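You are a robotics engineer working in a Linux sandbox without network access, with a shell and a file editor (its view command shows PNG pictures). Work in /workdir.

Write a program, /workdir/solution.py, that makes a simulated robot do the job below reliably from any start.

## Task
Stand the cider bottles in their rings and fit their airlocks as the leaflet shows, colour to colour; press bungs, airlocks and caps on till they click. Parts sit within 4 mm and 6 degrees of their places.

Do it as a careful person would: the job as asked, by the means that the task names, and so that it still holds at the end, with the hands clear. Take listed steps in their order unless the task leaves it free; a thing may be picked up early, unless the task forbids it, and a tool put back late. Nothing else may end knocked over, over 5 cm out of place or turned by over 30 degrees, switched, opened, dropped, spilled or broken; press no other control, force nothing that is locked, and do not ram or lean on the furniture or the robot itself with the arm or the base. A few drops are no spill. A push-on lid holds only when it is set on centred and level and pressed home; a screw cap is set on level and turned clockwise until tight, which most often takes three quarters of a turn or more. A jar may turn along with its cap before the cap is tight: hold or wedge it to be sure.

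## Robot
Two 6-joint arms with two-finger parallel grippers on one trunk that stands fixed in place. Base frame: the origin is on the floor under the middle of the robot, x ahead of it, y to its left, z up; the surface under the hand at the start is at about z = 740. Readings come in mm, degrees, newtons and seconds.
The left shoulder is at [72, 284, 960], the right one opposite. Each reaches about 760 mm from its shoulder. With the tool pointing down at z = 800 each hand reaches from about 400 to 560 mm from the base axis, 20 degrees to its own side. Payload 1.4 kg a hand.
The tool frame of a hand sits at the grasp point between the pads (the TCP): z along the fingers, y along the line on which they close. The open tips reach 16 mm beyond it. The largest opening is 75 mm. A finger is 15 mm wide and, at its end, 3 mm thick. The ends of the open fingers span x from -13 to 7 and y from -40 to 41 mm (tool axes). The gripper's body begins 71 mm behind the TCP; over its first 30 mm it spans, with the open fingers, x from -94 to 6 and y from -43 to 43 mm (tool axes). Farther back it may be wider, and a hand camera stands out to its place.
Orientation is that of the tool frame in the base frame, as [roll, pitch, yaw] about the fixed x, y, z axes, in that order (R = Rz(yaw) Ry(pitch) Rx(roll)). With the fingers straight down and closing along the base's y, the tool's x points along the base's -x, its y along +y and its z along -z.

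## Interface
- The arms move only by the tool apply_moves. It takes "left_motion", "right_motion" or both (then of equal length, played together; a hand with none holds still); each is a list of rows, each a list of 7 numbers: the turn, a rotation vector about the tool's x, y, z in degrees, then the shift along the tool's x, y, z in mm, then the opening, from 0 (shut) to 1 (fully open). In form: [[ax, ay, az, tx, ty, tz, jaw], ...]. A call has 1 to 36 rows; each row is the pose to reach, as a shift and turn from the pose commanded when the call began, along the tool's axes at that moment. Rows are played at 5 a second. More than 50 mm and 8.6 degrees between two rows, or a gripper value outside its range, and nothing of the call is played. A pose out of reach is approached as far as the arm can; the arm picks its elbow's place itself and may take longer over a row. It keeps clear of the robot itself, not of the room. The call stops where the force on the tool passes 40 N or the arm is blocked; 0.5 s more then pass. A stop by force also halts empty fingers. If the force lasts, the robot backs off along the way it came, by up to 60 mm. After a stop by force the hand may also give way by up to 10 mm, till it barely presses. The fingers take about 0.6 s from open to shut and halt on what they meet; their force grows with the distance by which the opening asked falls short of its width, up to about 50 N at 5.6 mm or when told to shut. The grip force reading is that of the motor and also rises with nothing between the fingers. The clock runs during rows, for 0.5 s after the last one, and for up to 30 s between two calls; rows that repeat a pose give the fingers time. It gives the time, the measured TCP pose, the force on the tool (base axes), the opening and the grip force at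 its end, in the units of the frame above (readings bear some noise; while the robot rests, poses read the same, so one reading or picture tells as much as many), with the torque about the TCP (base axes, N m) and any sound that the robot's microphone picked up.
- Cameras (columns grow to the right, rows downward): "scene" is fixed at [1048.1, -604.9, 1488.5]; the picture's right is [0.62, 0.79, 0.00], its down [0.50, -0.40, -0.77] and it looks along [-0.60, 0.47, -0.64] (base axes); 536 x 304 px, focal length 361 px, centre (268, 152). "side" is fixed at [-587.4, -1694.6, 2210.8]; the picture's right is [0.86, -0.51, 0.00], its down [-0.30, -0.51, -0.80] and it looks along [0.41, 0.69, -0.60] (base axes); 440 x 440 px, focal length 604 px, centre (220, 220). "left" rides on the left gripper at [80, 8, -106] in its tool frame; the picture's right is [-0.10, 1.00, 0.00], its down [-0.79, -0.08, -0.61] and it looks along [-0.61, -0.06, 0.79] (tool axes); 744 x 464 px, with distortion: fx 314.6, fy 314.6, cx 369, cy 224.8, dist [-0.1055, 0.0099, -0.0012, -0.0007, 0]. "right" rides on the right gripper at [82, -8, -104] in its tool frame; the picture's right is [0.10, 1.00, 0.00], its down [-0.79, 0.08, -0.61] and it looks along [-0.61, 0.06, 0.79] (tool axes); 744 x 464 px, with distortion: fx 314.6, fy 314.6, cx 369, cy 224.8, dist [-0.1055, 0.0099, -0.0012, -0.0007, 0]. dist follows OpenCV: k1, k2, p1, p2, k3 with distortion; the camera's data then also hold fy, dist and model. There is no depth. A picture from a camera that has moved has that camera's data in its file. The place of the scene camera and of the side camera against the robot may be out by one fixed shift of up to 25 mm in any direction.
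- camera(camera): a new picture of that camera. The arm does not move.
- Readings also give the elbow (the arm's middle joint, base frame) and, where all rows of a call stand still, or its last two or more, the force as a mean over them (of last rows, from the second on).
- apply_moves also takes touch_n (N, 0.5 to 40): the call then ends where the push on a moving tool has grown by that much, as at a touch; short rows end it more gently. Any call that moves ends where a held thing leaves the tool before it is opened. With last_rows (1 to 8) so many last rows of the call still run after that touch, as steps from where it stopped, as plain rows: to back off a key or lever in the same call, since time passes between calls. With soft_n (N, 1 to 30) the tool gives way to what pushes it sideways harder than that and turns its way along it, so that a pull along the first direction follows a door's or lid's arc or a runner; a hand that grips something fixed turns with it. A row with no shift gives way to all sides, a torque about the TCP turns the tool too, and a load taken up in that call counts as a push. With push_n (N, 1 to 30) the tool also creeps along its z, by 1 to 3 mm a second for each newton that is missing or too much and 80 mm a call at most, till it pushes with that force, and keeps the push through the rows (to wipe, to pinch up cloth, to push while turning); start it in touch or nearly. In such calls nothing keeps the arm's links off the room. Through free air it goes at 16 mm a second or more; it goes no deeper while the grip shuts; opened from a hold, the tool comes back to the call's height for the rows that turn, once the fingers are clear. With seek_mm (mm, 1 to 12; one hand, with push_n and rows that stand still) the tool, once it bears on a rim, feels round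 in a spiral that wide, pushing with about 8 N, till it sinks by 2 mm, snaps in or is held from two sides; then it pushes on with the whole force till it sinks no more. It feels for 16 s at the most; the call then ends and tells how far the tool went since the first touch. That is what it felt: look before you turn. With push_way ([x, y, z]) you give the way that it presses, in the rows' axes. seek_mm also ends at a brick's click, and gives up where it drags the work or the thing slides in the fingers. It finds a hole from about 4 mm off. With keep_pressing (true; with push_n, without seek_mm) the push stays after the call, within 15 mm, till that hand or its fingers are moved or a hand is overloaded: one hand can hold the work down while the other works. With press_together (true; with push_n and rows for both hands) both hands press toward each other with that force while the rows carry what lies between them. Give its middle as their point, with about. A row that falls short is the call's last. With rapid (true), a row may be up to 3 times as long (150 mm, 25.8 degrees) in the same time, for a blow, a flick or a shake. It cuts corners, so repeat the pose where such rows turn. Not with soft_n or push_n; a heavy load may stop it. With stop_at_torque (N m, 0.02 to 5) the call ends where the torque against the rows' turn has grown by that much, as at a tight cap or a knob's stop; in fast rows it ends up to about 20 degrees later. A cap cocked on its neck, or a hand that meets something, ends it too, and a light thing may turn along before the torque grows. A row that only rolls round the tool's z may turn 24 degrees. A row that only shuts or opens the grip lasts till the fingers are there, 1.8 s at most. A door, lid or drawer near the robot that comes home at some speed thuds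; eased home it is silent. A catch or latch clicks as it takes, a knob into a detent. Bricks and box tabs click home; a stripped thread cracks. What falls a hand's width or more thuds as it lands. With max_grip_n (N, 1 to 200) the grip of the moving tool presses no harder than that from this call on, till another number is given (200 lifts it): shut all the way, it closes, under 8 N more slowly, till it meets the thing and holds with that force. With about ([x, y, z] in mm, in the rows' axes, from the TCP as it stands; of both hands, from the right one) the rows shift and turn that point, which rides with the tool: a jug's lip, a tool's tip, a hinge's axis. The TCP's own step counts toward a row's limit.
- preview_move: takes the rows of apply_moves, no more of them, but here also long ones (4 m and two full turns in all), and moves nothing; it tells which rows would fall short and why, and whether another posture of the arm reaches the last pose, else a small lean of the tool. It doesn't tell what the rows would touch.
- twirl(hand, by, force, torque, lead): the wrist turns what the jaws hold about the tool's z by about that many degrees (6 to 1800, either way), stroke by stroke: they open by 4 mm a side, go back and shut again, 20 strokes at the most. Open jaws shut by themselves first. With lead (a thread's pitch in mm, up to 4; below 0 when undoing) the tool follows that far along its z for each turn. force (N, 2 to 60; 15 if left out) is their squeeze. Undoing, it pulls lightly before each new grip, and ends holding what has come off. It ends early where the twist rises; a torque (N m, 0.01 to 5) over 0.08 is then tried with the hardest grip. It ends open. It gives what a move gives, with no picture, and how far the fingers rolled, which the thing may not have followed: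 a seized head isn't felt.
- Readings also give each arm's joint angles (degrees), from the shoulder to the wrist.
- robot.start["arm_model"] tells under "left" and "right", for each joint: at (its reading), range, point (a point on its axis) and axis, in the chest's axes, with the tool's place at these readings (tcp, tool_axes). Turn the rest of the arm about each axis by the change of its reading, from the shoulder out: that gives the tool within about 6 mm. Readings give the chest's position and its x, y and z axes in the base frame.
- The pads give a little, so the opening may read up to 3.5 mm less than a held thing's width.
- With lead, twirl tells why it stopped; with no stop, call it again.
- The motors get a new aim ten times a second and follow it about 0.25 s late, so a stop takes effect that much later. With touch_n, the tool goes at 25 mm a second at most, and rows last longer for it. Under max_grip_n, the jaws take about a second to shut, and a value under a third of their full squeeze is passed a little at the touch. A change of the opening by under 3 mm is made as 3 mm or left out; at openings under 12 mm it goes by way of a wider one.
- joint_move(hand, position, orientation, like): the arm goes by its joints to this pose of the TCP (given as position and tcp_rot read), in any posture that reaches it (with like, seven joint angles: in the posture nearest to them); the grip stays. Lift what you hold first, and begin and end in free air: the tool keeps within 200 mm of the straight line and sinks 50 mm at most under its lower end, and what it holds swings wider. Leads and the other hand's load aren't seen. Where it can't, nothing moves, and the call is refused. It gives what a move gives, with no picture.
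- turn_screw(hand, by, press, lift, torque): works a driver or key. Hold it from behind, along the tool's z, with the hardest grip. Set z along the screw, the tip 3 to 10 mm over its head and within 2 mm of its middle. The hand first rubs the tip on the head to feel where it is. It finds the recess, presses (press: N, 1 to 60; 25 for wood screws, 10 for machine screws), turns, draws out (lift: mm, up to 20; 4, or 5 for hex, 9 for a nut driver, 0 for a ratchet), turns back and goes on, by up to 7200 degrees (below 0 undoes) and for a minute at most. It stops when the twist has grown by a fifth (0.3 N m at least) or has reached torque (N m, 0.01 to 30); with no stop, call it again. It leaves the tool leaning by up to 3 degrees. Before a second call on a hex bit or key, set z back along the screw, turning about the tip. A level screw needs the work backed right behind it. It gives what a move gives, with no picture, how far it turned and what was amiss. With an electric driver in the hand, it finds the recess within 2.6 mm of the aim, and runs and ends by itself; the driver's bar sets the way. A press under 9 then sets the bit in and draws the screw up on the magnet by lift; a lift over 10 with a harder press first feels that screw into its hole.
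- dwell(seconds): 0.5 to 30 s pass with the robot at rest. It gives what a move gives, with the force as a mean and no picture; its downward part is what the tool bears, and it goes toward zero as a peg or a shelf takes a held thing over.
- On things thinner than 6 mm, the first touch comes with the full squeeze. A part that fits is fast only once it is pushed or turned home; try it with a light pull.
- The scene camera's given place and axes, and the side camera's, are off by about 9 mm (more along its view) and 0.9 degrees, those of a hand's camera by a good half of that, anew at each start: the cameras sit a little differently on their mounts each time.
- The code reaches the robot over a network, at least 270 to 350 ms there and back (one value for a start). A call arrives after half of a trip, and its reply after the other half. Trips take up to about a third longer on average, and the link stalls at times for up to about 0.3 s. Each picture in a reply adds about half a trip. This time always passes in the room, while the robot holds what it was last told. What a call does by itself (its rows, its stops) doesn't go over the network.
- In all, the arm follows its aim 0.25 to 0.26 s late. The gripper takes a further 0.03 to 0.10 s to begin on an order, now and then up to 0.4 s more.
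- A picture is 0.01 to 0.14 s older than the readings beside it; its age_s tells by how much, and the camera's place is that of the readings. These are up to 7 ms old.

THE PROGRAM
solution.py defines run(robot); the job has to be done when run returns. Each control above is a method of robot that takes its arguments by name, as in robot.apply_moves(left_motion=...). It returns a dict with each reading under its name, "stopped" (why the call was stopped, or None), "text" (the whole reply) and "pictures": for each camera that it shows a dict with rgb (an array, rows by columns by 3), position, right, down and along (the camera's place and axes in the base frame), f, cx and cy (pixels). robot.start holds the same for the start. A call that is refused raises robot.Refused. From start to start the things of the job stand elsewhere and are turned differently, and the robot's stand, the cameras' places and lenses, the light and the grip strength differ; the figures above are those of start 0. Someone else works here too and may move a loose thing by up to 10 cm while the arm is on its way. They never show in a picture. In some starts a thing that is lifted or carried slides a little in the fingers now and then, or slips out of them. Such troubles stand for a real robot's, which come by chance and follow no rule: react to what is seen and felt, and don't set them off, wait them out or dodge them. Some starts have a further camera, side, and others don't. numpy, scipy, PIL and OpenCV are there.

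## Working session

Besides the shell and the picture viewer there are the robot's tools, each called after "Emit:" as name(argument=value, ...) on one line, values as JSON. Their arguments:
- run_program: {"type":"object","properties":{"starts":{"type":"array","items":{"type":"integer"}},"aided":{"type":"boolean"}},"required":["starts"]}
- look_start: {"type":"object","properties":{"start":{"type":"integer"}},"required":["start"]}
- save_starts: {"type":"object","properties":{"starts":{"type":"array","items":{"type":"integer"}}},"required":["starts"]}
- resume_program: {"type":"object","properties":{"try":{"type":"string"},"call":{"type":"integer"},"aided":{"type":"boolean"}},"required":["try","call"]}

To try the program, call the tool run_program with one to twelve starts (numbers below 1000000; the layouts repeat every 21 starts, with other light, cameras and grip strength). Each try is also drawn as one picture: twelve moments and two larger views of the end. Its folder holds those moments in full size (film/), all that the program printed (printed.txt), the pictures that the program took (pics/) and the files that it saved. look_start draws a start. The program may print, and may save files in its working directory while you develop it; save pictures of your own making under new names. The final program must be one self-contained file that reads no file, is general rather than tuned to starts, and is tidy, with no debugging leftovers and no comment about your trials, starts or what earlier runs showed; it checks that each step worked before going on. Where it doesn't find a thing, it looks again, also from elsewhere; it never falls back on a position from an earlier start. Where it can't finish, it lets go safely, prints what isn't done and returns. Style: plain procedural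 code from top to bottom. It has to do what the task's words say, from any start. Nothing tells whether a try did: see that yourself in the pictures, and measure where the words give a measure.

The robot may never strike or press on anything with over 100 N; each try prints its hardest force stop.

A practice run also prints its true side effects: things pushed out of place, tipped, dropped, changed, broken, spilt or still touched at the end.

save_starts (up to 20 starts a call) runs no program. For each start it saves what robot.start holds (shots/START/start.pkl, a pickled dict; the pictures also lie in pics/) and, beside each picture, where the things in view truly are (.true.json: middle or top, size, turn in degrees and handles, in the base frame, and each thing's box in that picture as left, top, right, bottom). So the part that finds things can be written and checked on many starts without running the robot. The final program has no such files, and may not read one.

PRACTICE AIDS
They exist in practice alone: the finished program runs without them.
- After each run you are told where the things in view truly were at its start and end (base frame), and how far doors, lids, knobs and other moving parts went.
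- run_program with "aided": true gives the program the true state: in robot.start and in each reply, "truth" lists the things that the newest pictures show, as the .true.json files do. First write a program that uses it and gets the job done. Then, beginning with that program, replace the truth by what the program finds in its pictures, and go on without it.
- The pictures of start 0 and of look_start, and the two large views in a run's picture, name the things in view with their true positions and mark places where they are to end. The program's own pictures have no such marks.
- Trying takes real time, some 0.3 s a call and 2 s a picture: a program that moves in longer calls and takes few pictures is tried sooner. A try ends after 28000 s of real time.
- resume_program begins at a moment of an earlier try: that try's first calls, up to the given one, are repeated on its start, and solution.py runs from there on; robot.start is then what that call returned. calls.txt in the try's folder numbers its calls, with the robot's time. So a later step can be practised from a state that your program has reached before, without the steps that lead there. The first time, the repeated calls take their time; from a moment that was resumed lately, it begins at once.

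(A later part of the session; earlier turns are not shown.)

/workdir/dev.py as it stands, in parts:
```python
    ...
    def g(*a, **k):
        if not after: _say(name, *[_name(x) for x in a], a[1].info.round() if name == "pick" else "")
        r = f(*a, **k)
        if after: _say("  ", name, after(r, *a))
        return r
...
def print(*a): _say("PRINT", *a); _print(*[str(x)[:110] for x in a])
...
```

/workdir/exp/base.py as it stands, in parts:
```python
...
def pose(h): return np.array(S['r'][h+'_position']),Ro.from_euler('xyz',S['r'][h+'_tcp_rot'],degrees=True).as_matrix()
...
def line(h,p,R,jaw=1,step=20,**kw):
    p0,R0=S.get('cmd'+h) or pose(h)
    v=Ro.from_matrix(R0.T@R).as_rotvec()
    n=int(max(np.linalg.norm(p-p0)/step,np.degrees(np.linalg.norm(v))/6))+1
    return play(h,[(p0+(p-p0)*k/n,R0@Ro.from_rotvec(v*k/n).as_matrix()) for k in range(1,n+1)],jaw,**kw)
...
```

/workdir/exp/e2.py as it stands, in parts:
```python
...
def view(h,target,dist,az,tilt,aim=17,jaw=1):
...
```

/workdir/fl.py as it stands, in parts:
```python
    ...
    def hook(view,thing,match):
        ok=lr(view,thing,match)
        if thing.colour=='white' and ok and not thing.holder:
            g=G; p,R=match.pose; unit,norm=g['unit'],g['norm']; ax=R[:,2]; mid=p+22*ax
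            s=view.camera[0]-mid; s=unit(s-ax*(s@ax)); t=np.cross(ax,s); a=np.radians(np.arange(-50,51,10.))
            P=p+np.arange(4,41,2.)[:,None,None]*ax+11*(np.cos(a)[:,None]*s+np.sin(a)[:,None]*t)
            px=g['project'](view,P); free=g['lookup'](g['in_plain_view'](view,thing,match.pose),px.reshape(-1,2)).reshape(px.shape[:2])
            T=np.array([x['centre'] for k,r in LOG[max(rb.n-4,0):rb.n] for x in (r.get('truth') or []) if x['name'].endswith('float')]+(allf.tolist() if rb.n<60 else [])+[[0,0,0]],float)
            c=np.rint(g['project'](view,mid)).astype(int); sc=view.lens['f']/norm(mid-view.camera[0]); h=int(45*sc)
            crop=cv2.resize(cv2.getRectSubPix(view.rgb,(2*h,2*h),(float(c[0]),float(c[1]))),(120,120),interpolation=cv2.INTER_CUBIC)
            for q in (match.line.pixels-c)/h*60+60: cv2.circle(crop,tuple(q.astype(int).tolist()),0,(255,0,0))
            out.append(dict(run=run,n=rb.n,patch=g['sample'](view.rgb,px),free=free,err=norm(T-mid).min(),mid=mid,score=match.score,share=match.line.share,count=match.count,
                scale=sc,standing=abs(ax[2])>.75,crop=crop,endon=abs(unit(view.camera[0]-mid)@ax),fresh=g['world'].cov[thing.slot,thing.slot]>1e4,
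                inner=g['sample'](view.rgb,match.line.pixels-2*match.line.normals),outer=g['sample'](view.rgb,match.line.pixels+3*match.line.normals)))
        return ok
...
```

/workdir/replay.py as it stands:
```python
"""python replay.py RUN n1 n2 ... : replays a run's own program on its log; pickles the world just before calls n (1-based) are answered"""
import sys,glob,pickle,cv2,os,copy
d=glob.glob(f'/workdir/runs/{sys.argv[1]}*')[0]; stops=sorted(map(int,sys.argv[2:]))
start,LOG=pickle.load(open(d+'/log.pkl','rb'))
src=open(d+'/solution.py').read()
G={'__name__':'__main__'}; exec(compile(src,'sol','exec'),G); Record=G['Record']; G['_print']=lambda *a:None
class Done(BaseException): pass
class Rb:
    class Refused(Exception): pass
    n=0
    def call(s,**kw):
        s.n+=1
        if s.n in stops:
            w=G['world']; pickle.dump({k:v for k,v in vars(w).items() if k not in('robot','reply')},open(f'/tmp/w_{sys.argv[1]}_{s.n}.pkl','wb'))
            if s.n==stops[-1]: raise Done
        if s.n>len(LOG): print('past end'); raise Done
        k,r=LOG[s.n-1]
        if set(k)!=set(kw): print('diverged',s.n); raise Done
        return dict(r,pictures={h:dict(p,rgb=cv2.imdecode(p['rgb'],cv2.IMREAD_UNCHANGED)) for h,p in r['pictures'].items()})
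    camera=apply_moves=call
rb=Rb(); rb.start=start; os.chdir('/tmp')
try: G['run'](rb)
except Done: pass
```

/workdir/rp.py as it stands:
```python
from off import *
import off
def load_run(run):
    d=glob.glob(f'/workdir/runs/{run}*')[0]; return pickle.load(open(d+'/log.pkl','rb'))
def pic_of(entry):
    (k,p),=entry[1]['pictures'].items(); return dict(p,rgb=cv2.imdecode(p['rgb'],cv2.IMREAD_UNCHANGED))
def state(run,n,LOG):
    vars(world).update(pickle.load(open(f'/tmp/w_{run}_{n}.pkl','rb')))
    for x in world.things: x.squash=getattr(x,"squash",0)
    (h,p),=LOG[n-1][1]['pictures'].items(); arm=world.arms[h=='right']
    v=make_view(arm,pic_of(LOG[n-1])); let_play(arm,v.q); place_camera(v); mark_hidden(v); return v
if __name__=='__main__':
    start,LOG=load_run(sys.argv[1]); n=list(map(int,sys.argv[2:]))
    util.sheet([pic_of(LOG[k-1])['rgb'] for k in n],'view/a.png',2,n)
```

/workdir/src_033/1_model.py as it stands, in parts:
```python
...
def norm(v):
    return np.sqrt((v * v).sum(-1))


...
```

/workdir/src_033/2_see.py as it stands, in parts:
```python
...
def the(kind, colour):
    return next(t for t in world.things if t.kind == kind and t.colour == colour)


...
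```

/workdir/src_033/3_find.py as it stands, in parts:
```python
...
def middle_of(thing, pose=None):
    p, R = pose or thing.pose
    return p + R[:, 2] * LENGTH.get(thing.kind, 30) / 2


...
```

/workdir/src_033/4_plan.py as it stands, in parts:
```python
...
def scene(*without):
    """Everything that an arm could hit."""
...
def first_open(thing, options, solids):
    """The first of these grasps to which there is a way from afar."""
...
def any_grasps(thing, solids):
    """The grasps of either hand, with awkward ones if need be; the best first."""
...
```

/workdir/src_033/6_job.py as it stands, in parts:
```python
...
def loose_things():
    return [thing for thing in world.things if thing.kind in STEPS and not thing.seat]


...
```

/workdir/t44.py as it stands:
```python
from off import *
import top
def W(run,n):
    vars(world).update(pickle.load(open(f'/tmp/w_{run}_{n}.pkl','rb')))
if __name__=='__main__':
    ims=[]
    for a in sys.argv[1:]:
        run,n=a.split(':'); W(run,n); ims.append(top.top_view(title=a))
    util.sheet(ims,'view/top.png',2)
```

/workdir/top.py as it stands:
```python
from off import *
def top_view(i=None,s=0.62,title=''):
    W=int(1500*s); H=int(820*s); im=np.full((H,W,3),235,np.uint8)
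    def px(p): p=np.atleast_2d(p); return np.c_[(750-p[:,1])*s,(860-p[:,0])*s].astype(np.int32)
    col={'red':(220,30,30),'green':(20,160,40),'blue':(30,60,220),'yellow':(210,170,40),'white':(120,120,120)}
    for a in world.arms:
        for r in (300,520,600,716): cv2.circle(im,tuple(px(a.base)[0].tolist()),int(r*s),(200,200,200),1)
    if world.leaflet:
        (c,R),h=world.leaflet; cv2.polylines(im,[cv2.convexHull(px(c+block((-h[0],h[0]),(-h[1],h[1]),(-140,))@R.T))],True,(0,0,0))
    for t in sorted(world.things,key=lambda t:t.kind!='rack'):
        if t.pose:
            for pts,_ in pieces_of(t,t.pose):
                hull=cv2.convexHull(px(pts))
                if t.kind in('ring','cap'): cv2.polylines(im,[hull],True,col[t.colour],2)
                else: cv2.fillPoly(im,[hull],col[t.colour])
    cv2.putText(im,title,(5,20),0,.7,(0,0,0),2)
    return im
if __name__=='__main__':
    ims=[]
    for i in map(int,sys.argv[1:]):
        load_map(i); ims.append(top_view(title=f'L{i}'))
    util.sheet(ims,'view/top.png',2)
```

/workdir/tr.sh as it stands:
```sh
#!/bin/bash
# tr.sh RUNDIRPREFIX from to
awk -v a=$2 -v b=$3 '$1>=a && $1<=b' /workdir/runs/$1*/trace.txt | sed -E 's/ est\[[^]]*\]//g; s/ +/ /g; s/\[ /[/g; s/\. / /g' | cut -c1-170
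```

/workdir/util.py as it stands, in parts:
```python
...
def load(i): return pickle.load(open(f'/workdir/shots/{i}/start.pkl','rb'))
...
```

```bash
cd /workdir && cat > fl2.py <<'E'
import glob,pickle,numpy as np,cv2,sys,util
O=[o for f in sorted(glob.glob('/tmp/fl_*.pkl')) for o in pickle.load(open(f,'rb'))]
for o in O:
    P=o['patch']; g=P.mean(-1); fr=o['free']
    if fr.sum()<20: o.update(dark=1,rough=0,sat=0); continue
    o['dark']=np.percentile(g[fr],4)/np.percentile(g[fr],85)
    d=np.abs(np.diff(g,axis=0))[fr[1:]&fr[:-1]]; o['rough']=d.mean()/g[fr].mean() if len(d) else 0
    o['sat']=np.percentile((P.min(-1)/(P.max(-1)+1))[fr],15)
def sheet(L,name):
    ims=[]
    for o in L:
        im=np.zeros((150,120,3),np.uint8); im[:120]=o['crop']
        cv2.putText(im,'%s:%d %s e%.0f'%(o['run'][-3:],o['n'],'F' if o['fresh'] else 't',min(o['err'],99)),(0,129),0,.32,(255,255,0))
        cv2.putText(im,'%.2f sh%.2f n%d'%(o['score'],o['share'],o['count']),(0,138),0,.32,(255,255,0))
        cv2.putText(im,'d%.2f r%.3f s%.2f'%(o['dark'],o['rough'],o['sat']),(0,147),0,.32,(255,255,0)); ims.append(im)
    ims+=[ims[0]*0]*(-len(ims)%12)
    cv2.imwrite(name,np.vstack([np.hstack(ims[k:k+12]) for k in range(0,len(ims),12)])[...,::-1])
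if __name__=='__main__':
    T=[o for o in O if o['err']<6]; F=[o for o in O if o['err']>12]
    print(len(T),len(F))
    for key in('dark','rough','sat','score','share','count'):
        print(key,np.percentile([o[key] for o in T],[.5,2,10,50,90,98,99.5]).round(3),np.percentile([o[key] for o in F],[2,10,25,50,75,90,98]).round(3))
    rng=np.random.default_rng(0); seen=set(); U=[]
    for k in rng.permutation(len(F)):
        o=F[k]; key=(o['run'],o['n'],tuple((o['mid']/30).round()))
        if key not in seen: seen.add(key); U.append(o)
    sheet(U[:72],'view/a.png')
E
python fl2.py
```

```text
865 517
dark [0.373 0.402 0.513 0.738 0.848 1.    1.   ] [0.287 0.515 0.634 0.782 0.864 0.915 1.   ]
rough [0.    0.    0.01  0.017 0.032 0.044 0.058] [0.    0.008 0.012 0.02  0.037 0.06  0.114]
sat [0.    0.    0.794 0.891 0.946 0.984 0.988] [0.    0.578 0.663 0.717 0.769 0.831 0.936]
score [0.529 0.617 0.753 0.968 1.    1.    1.   ] [0.525 0.576 0.667 0.733 0.8   0.866 0.991]
share [0.29  0.391 0.613 1.    1.    1.    1.   ] [0.398 0.522 0.706 1.    1.    1.    1.   ]
count [10.32 12.   17.   30.   61.   88.   90.  ] [ 9. 10. 13. 17. 24. 31. 40.]
```

View /workdir/view/a.png

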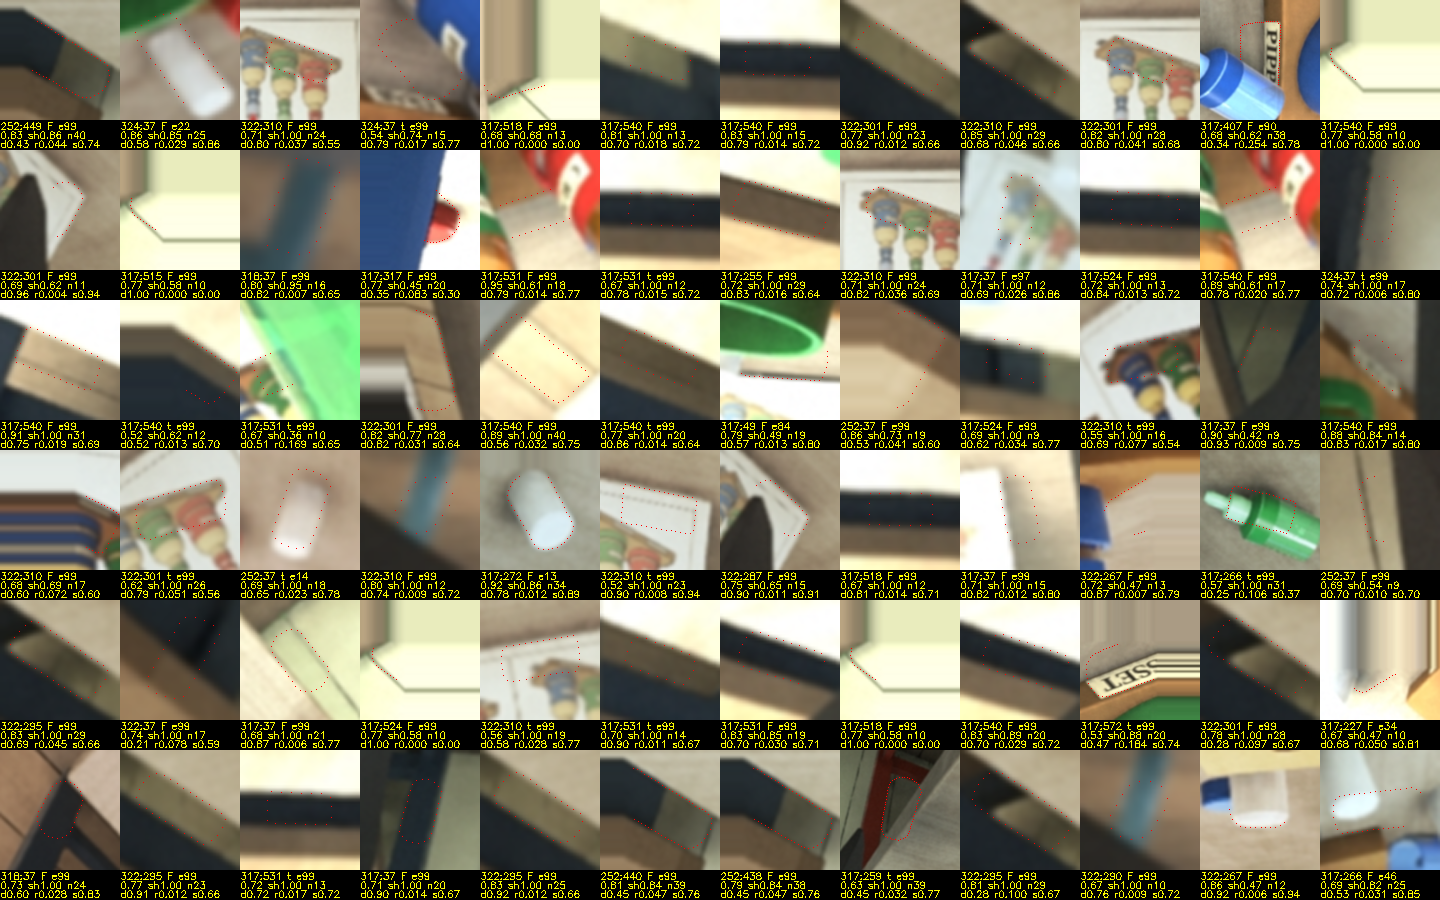

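```bash
cd /workdir && cat /tmp/r2.txt; cat > fl3.py <<'E'
from fl2 import *
O=[o for o in O if o['free'].sum()>=20]
for o in O:
    P=o['patch'][o['free']]; o['rgb']=np.percentile(P,60,axis=0); o['out']=np.median(o['outer'],0)
    o['rel']=o['rgb'][2]/(o['out'][2]+1); o['sat50']=o['rgb'].min()/o['rgb'].max(); o['blue']=o['rgb'][2]; o['br']=o['rgb'][2]/o['rgb'][0]/(o['out'][2]/o['out'][0])
T=[o for o in O if o['err']<6]; F=[o for o in O if o['err']>25]
for key in('rel','sat50','blue','br','sat','rough','dark'):
    print(key,np.percentile([o[key] for o in T],[0,.5,2,10,50,90,98,99.5]).round(3),np.percentile([o[key] for o in F],[2,10,25,50,75,90,98]).round(3))
L=[]
for key,s in(('sat',1),('rel',1),('blue',1),('rough',-1)):
    seen=set(); U=[]
    for o in sorted(T,key=lambda o:s*o[key]):
        k=(o['run'],o['n'],tuple((o['mid']/30).round()))
        if k not in seen: seen.add(k); U.append(o)
    L+=U[:12]
sheet(L,'view/a.png')
E
python fl3.py
```

```text
033_start318 152 25
033_start322 377 174
032_start268 322 60
rel [0.796 0.845 0.914 1.098 1.505 1.841 2.167 2.829] [0.345 0.521 0.625 0.975 1.17  1.704 1.869]
sat50 [0.561 0.716 0.763 0.802 0.916 0.981 1.    1.   ] [0.591 0.66  0.695 0.773 0.818 0.9   0.958]
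blue [ 79.    101.346 118.8   143.82  185.9   231.7   254.8   255.   ] [ 41.   44.   56.   85.4 139.7 192.  218. ]
br [0.39  0.932 0.996 1.078 1.2   1.308 1.4   1.54 ] [0.648 0.848 0.95  1.016 1.419 1.862 1.93 ]
sat [0.471 0.621 0.726 0.753 0.86  0.94  0.981 0.988] [0.525 0.629 0.663 0.716 0.76  0.811 0.938]
rough [0.001 0.002 0.004 0.012 0.019 0.031 0.043 0.057] [0.004 0.009 0.012 0.021 0.04  0.063 0.125]
dark [0.207 0.375 0.412 0.528 0.714 0.829 0.952 0.991] [0.284 0.501 0.633 0.758 0.84  0.904 0.945]
```

View /workdir/view/a.png

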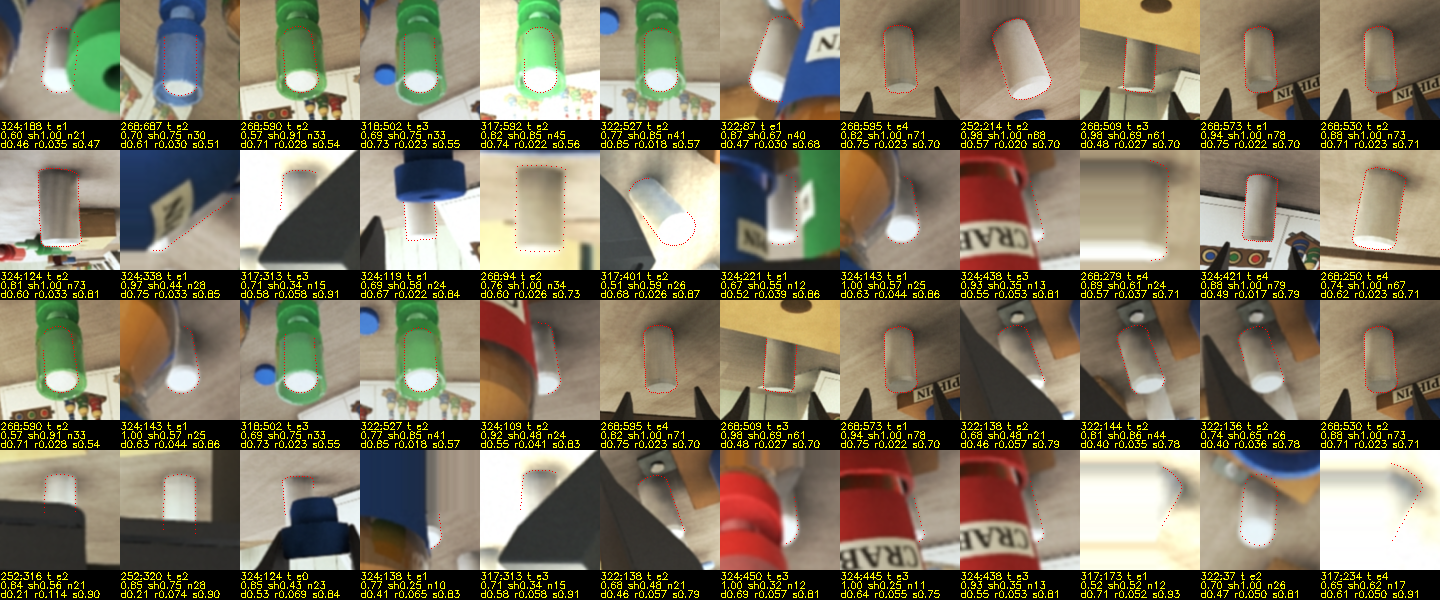

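```bash
cd /workdir && python - <<'E'
s=open('fl.py').read()
s=s.replace("inner=g['sample']","region=view.rgb[(match.line.ids>0)&g['in_plain_view'](view,thing,match.pose)],table=np.median(view.rgb[:200:4,::4].reshape(-1,3),axis=0),ring=g['sample'](view.rgb,match.line.pixels+8*sc*match.line.normals),inner=g['sample']")
open('fl.py','w').write(s)
E
./tr.sh 033_start322 280 312 | grep -vE "None|settle|set_jaws" | cut -c1-140 | head -14; ls runs | grep -E "^03[01]" | tr '\n' ' '
(timeout 570 python fl.py 033_start318 033_start322 032_start268 033_start320 > /tmp/r2.txt 2>&1 &); timeout 570 python fl.py 033_start317 032_start252 033_start324 033_start329; cat /tmp/r2.txt
```

```text
281 544.7 look flo-w UNSEEN[0.45 n18 s0.8] t82 err[13.8 168.4 -10.9] t0
281 544.7 search flo-w 
310 629.1 locate flo-w 1.0 t0 err[-1.5 0.8 0.1] t0
310 629.1 pick air-g [357 -16 0 0 42 34 0.]
030_start210 030_start212 030_start214 030_start222 030_start224 030_start228 030_start250 030_start251 031_start222 031_start228 031_start250 031_start252 031_start253 031_start256 031_start258 031_start260 033_start317 453 261
032_start252 217 38
033_start324 186 19
033_start329 156 0
033_start318 152 25
033_start322 377 174
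032_start268 322 60
```

```bash
cd /workdir && sleep 30; cat > fl4.py <<'E'
from fl2 import *
O=[o for o in O if o['fresh'] and len(o['region'])>5]
for o in O:
    R=o['region'].astype(float); top=R[R[:,2]>=np.percentile(R[:,2],88)].mean(0)
    o['top']=top[2]; o['white']=top.min()/top.max(); o['vt']=top[2]/o['table'][2]; o['vr']=top[2]/np.median(o['ring'][:,2]); o['vr75']=top[2]/np.percentile(o['ring'][:,2],30)
    o['wall']=np.percentile(R.min(1)/(R.max(1)+1),25); o['dk']=np.percentile(R.mean(1),5)/top.mean()
T=[o for o in O if o['err']<8]; F=[o for o in O if o['err']>30]
if __name__=='__main__':
    print(len(T),len(F))
    for key in('top','white','vt','vr','vr75','wall','dk','rough','score','share','count'):
        print(key,np.percentile([o[key] for o in T],[0,1,2,5,10,50,90,98]).round(3),np.percentile([o[key] for o in F],[2,10,25,50,75,90,98]).round(3))
    ok=lambda o:o['white']>.82 and (o['vt']>1.15 or o['top']>245) and o['wall']>.68
    print(np.mean([ok(o) for o in T]),np.mean([ok(o) for o in F]))
    L=[]
    for S in([o for o in T if not ok(o)],[o for o in F if ok(o)]):
        seen=set(); U=[]
        for o in S:
            k=(o['run'],tuple((o['mid']/30).round()),o['n'])
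            if k not in seen: seen.add(k); U.append(o)
        L+=U[:48]; L+=[L[-1]]*(-len(L)%12)
    sheet(L,'view/a.png')
E
python fl4.py
```

```text
143 342
top [194.233 221.425 225.461 225.766 228.314 252.605 255.    255.   ] [ 57.329  70.157  97.495 130.666 177.012 215.621 228.44 ]
white [0.892 0.893 0.897 0.905 0.912 0.965 0.999 1.   ] [0.675 0.708 0.751 0.822 0.913 0.945 0.973]
vt [1.175 1.181 1.209 1.257 1.349 1.766 2.037 3.033] [0.379 0.44  0.682 0.82  1.069 1.413 1.79 ]
vr [1.238 1.284 1.326 1.353 1.39  1.885 2.476 2.767] [0.507 0.759 1.034 1.234 1.778 2.069 2.434]
vr75 [1.267 1.38  1.434 1.442 1.485 2.025 2.598 3.457] [0.745 1.043 1.2   1.589 2.115 2.514 3.861]
wall [0.754 0.766 0.768 0.801 0.809 0.908 0.941 0.984] [0.562 0.645 0.671 0.726 0.782 0.834 0.916]
dk [0.226 0.306 0.329 0.397 0.477 0.617 0.741 0.939] [0.189 0.297 0.421 0.568 0.681 0.775 0.845]
rough [0.001 0.001 0.002 0.005 0.01  0.016 0.023 0.031] [0.    0.006 0.012 0.018 0.039 0.06  0.1  ]
score [0.659 0.675 0.702 0.75  0.773 0.971 1.    1.   ] [0.655 0.667 0.7   0.765 0.828 0.88  0.947]
share [0.48  0.536 0.536 0.778 0.837 1.    1.    1.   ] [0.396 0.477 0.63  0.897 1.    1.    1.   ]
count [11.  15.  15.  16.2 21.  32.  60.  61. ] [ 9. 10. 12. 17. 24. 29. 40.]
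1.0 0.14912280701754385Traceback (most recent call last):
  File "/workdir/fl4.py", line 20, in <module>
    L+=U[:48]; L+=[L[-1]]*(-len(L)%12)
                   ~^^^^
IndexError: list index out of range
```

View /workdir/view/a.png

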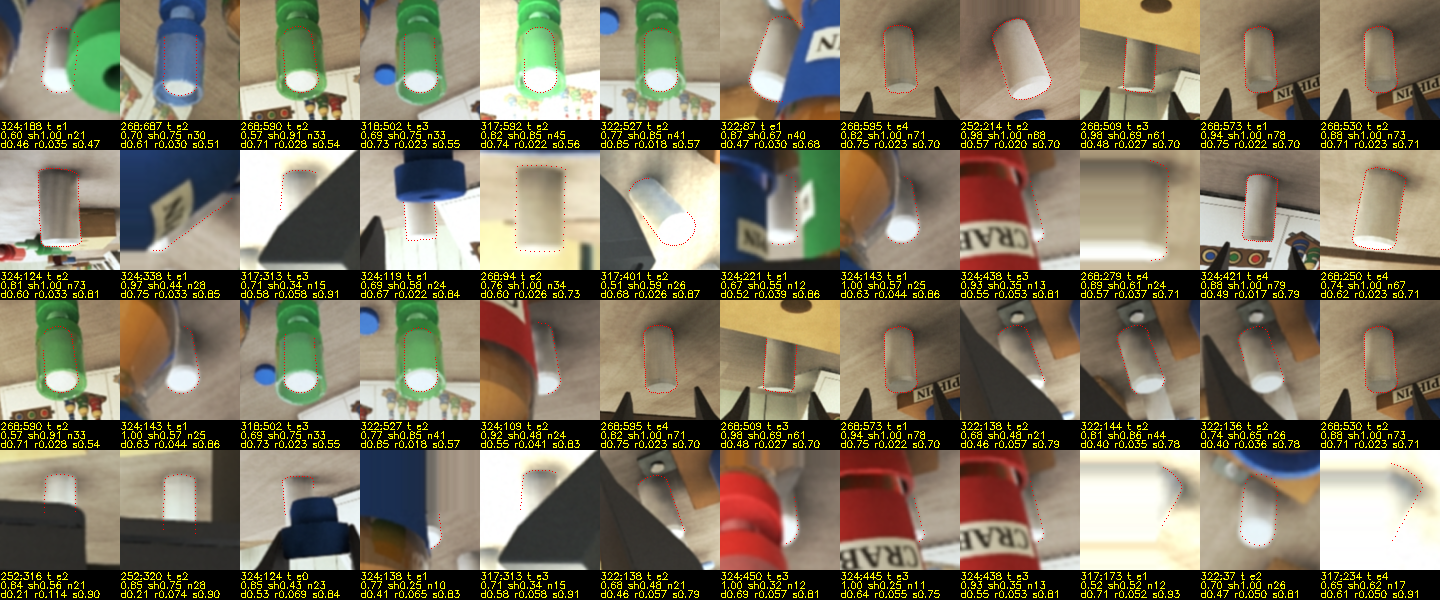

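```bash
cd /workdir && cat > fl5.py <<'E'
from fl4 import *
for nm,ok in (('a',lambda o:o['white']>.84 and (o['vt']>1.15 or o['top']>245) and o['wall']>.7),('b',lambda o:o['white']>.84 and (o['vt']>1.15 or o['top']>245) and o['wall']>.7 and o['rough']<.045)):
    print(nm,np.mean([ok(o) for o in T]),np.mean([ok(o) for o in F]), np.mean([ok(o) and o['share']*(o['score']**2-.3)>.2 for o in F]))
seen=set(); U=[]
for o in F:
    k=(o['run'],tuple((o['mid']/30).round()),o['n'])
    if ok(o) and k not in seen: seen.add(k); U.append(o)
sheet(U[:48],'view/a.png')
E
python fl5.py
```

```text
a 1.0 0.14697406340057637 0.023054755043227664
b 1.0 0.12680115273775217 0.011527377521613832
```

View /workdir/view/a.png

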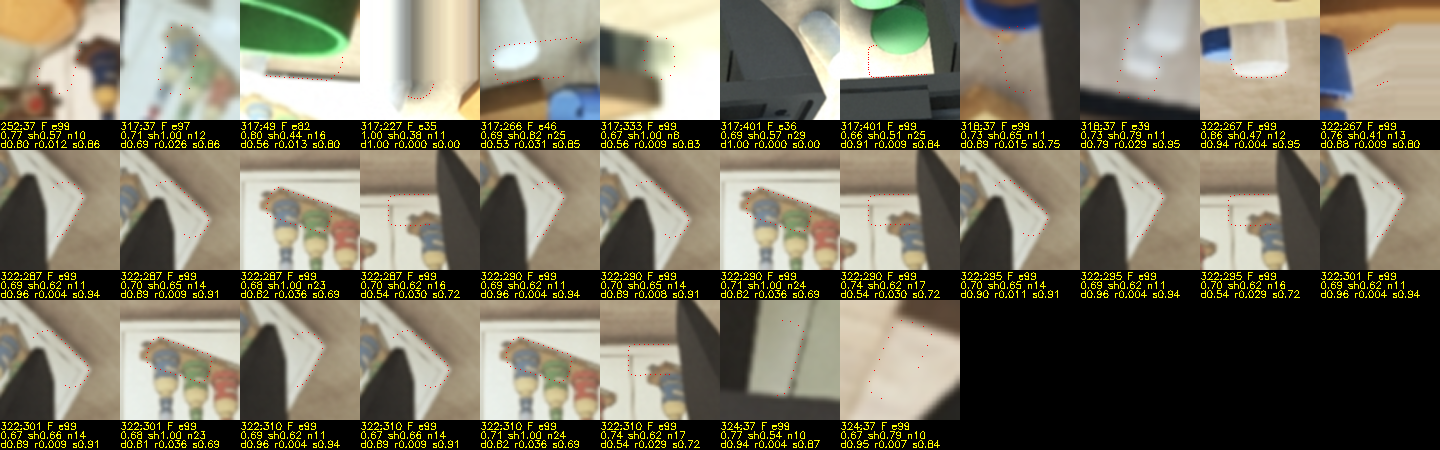

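```bash
cd /workdir && cat > fl6.py <<'E'
from fl4 import *
for o in O:
    g=o['patch'].mean(-1); o['mr']=np.percentile(np.abs(np.diff(g,axis=0)),70)/g.mean()
print(np.percentile([o['mr'] for o in T],[50,90,98,100]).round(3), np.sort([o['mr'] for o in T])[-8:].round(3))
for o in F:
    if o['run'][-3:]=='317' and abs(o['mid'][0]-445)<25 and 150<o['mid'][1]<450: print(o['n'],o['mid'].round(),*['%s %.2f'%(k,o[k]) for k in('score','share','scale','top','white','vt','wall','dk','rough','mr')])
E
python fl6.py
```

```text
[0.02  0.03  0.038 0.041] [0.036 0.036 0.038 0.038 0.038 0.038 0.038 0.041]
227 [425. 152. 751.] score 0.67 share 0.47 scale 1.07 top 201.27 white 0.90 vt 1.07 wall 0.82 dk 0.61 rough 0.05 mr 0.05
399 [440. 208. 751.] score 0.67 share 0.61 scale 1.40 top 165.76 white 0.79 vt 1.00 wall 0.79 dk 0.40 rough 0.22 mr 0.12
407 [440. 208. 751.] score 0.68 share 0.62 scale 1.58 top 165.85 white 0.79 vt 1.02 wall 0.79 dk 0.34 rough 0.25 mr 0.15
540 [438. 288. 751.] score 0.88 share 0.84 scale 0.48 top 117.78 white 0.83 vt 0.97 wall 0.80 dk 0.80 rough 0.02 mr 0.02
540 [433. 289. 751.] score 0.73 share 0.71 scale 0.48 top 121.04 white 0.85 vt 0.99 wall 0.80 dk 0.65 rough 0.04 mr 0.04
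```

```bash
cd /workdir && grep -E "pick|tow|PRINT" runs/033_start320/trace.txt | cut -c1-90 | head -32 | tail -28; timeout 300 python replay.py 033_start320 38; python t44.py 033_start320:38; cat t49.py
```

```text
 37   75.8 PRINT red airlock: no hand can get at it
 37   75.8 PRINT red airlock: no hand can get at it
 37   75.8 PRINT red airlock: no hand can get at it
 37   75.8 PRINT red airlock: no hand can get at it
 37   75.8 pick air-g  [47. 16.  0.  0. 42. 34.  0.]
 54  142.9 pick bot-g  [ 15.  36.   0.   0. 132.  34.   0.]
 79  188.3 pick bot-r  [ 45.  36.   0.   0. 132.  34.   0.]
105  234.1 pick bot-b  [ 27.  36.   0.   0. 132.  34.   0.]
132  279.2 pick flo-w  [14. 50.  0.  0. 33. 22.  0.]
150  324.2 pick air-r  [-82.   0.  10.  15.  15.  17.   0.]
153  337.1 PRINT red bung: it has moved
153  337.1 pick bun-r  [38. 56.  0.  0. 20. 34.  6.]
169  376.0 pick bun-r  [-50.  16.   0.   0.  20.  34.   0.]
203  438.8 pick bun-g  [-48.  42.   0.   0.  20.  34.   0.]
241  503.7 pick bun-b  [-54.  16.   0.   0.  20.  34.   0.]
277  562.2 pick air-g  [ 55. -16.   0.   0.  42.  34.   0.]
317  636.5 pick air-b  [-62.  46.   0.   0.  42.  34.   0.]
335  678.4 pick air-b  [303. -24.   0.   0.  42.  34.   0.]
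376  755.8 pick air-r  [ 83.  32. -10.   0.  15.  17.   0.]
393  795.5 pick air-r  [275. -12.   0.   0.  42.  34.   0.]
437  884.1 pick flo-w  [-19.  20.   0.   0.  33.  22.   0.]
460  922.4 pick flo-w  [85. 28.  0.  0. 33. 22.  0.]
486  977.3 pick flo-w  [-47.  24.   0.   0.  33.  22.   0.]
508 1014.7 pick cap-r  [-1. 16.  0.  0. 11. 40.  0.]
524 1053.8 pick cap-r  [-47.  20.   0.   0.  11.  40.   0.]
562 1122.0 pick cap-g  [-51.  24.   0.   0.  11.  40.   0.]
599 1188.1 pick cap-b  [-65.  24.   0.   0.  11.  40.   0.]
640 1258.6 PRINT All three bottles are fitted.
from t44 import *
for a in sys.argv[1:]:
    run,n,kind,col=a.split(':'); W(run,n); t=the(kind,col); t0=time.time()
    G=any_grasps(t,scene(t)); print(a,len(G),'%.1fs'%(time.time()-t0))
    for g in G[:4]: print('  ',g.arm.name,g.info.round(),'%.1f w%.0f'%(g.cost,g.width))
    t0=time.time(); w=towing(t,scene(t)); print('  tow',w and (place_of(w[0],w[1]).round(),(w[1][0]+14*w[1][1][:,2]-middle_of(t)).round(),w[2].round()),'%.1fs'%(time.time()-t0))
```

View /workdir/view/top.png

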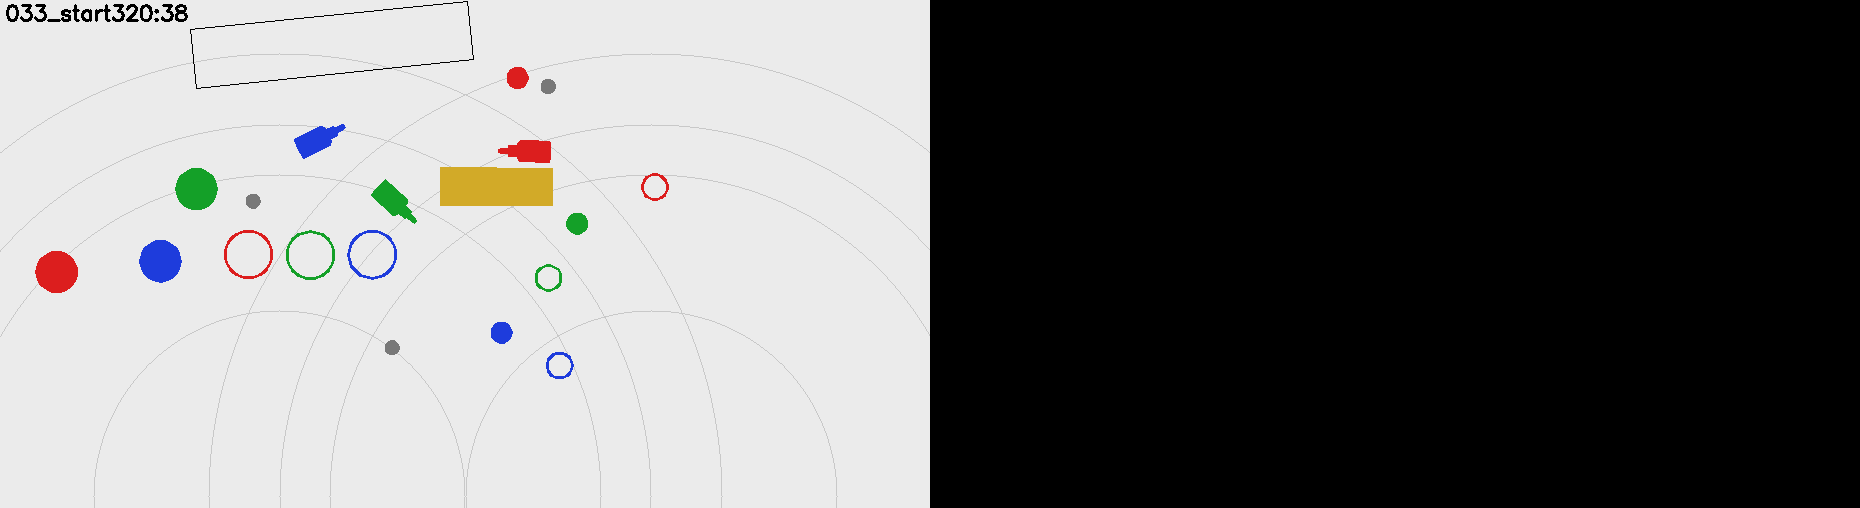

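```bash
cd /workdir && cat > t55.py <<'E'
from t44 import *
run,n,kind,col=sys.argv[1].split(':'); W(run,n); t=the(kind,col)
print(t.pose[0].round(1),t.pose[1][:,2].round(2),the('rack','yellow').pose[0].round(1))
others=sorted((o for o in loose_things() if o is not t and o.pose),key=lambda o:norm(middle_of(o)-middle_of(t)))[:7]
for wo in ([],others):
  for sh in (0,1,2,3,5,7):
    S=scene(t,*wo)
    for s in S:
        if len(s.half)==3 and s.half[0]==90: s.spare=-sh
    G=any_grasps(t,S); g=first_open(t,G,S)
    print(len(wo),sh,len(G),[(g.arm.name[0],g.info.round().tolist(),round(g.cost,1)) for g in G[:1]],g and g.info.round())
E
python t55.py 033_start320:38:airlock:red
```

```text
[616.6 -54.6 753. ] [-0.02 -1.    0.05] [559.  -50.8 739.6]
0 0 0 [] None
0 1 6 [('r', [89.0, 8.0, -20.0, 0.0, 21.0, 17.0, 0.0], np.float64(15.9))] [ 89.   8. -20.   0.  21.  17.   0.]
0 2 7 [('r', [89.0, 8.0, -20.0, 0.0, 21.0, 17.0, 0.0], np.float64(12.6))] [ 89.   8. -20.   0.  21.  17.   0.]
0 3 15 [('r', [89.0, 8.0, -20.0, 0.0, 21.0, 17.0, 0.0], np.float64(11.3))] [ 89.   8. -20.   0.  21.  17.   0.]
0 5 97 [('r', [269.0, 0.0, 10.0, 0.0, 72.0, 34.0, 0.0], np.float64(8.8))] [269.   0.  10.   0.  72.  34.   0.]
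0 7 296 [('r', [269.0, 0.0, 10.0, 0.0, 72.0, 34.0, 0.0], np.float64(6.9))] [269.   0.  10.   0.  72.  34.   0.]
7 0 0 [] None
7 1 6 [('r', [89.0, 8.0, -20.0, 0.0, 21.0, 17.0, 0.0], np.float64(15.9))] [ 89.   8. -20.   0.  21.  17.   0.]
7 2 7 [('r', [89.0, 8.0, -20.0, 0.0, 21.0, 17.0, 0.0], np.float64(12.6))] [ 89.   8. -20.   0.  21.  17.   0.]
7 3 15 [('r', [89.0, 8.0, -20.0, 0.0, 21.0, 17.0, 0.0], np.float64(11.3))] [ 89.   8. -20.   0.  21.  17.   0.]
7 5 97 [('r', [269.0, 0.0, 10.0, 0.0, 72.0, 34.0, 0.0], np.float64(8.8))] [269.   0.  10.   0.  72.  34.   0.]
7 7 296 [('r', [269.0, 0.0, 10.0, 0.0, 72.0, 34.0, 0.0], np.float64(6.9))] [269.   0.  10.   0.  72.  34.   0.]
```

```bash
cd /workdir && cat > expo.py <<'E'
from rp import *
import os
out={}
for d in sorted(glob.glob('/workdir/runs/0[123]*_start*')):
    s=int(d.split('start')[1])
    if s in out or not os.path.exists(d+'/log.pkl'): continue
    try: start,LOG=pickle.load(open(d+'/log.pkl','rb'))
    except Exception: continue
    m={'left':[],'right':[]}
    for e in LOG[:40]:
        if 'camera' in e[0] and e[0]['camera'] in m: m[e[0]['camera']].append(np.median(pic_of(e)['rgb'][:200:4,::4,2]))
    if m['left'] and m['right']: out[s]=[int(np.median(m[k])) for k in m]
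A=np.array(list(out.values())); print(len(A),np.percentile(A,[0,5,25,50,75,90,95,100]),np.corrcoef(A.T)[0,1])
print(sorted(out.items(),key=lambda x:-max(x[1]))[:12]); print(sorted(out.items(),key=lambda x:min(x[1]))[:6])
E
timeout 550 python expo.py; df -h /workdir | tail -1
```

```text
58 [ 97.  109.  124.  137.  148.  162.  172.5 198. ] 0.409644707692315
[(317, [198, 129]), (232, [184, 149]), (235, [182, 115]), (44, [179, 144]), (245, [178, 125]), (253, [174, 128]), (135, [172, 127]), (39, [167, 129]), (328, [166, 154]), (229, [165, 161]), (260, [155, 165]), (211, [163, 127])]
[(45, [97, 124]), (256, [110, 100]), (26, [124, 102]), (215, [114, 107]), (223, [107, 120]), (262, [117, 109])]
/dev/vda        252G   14G   68G  17% /
```

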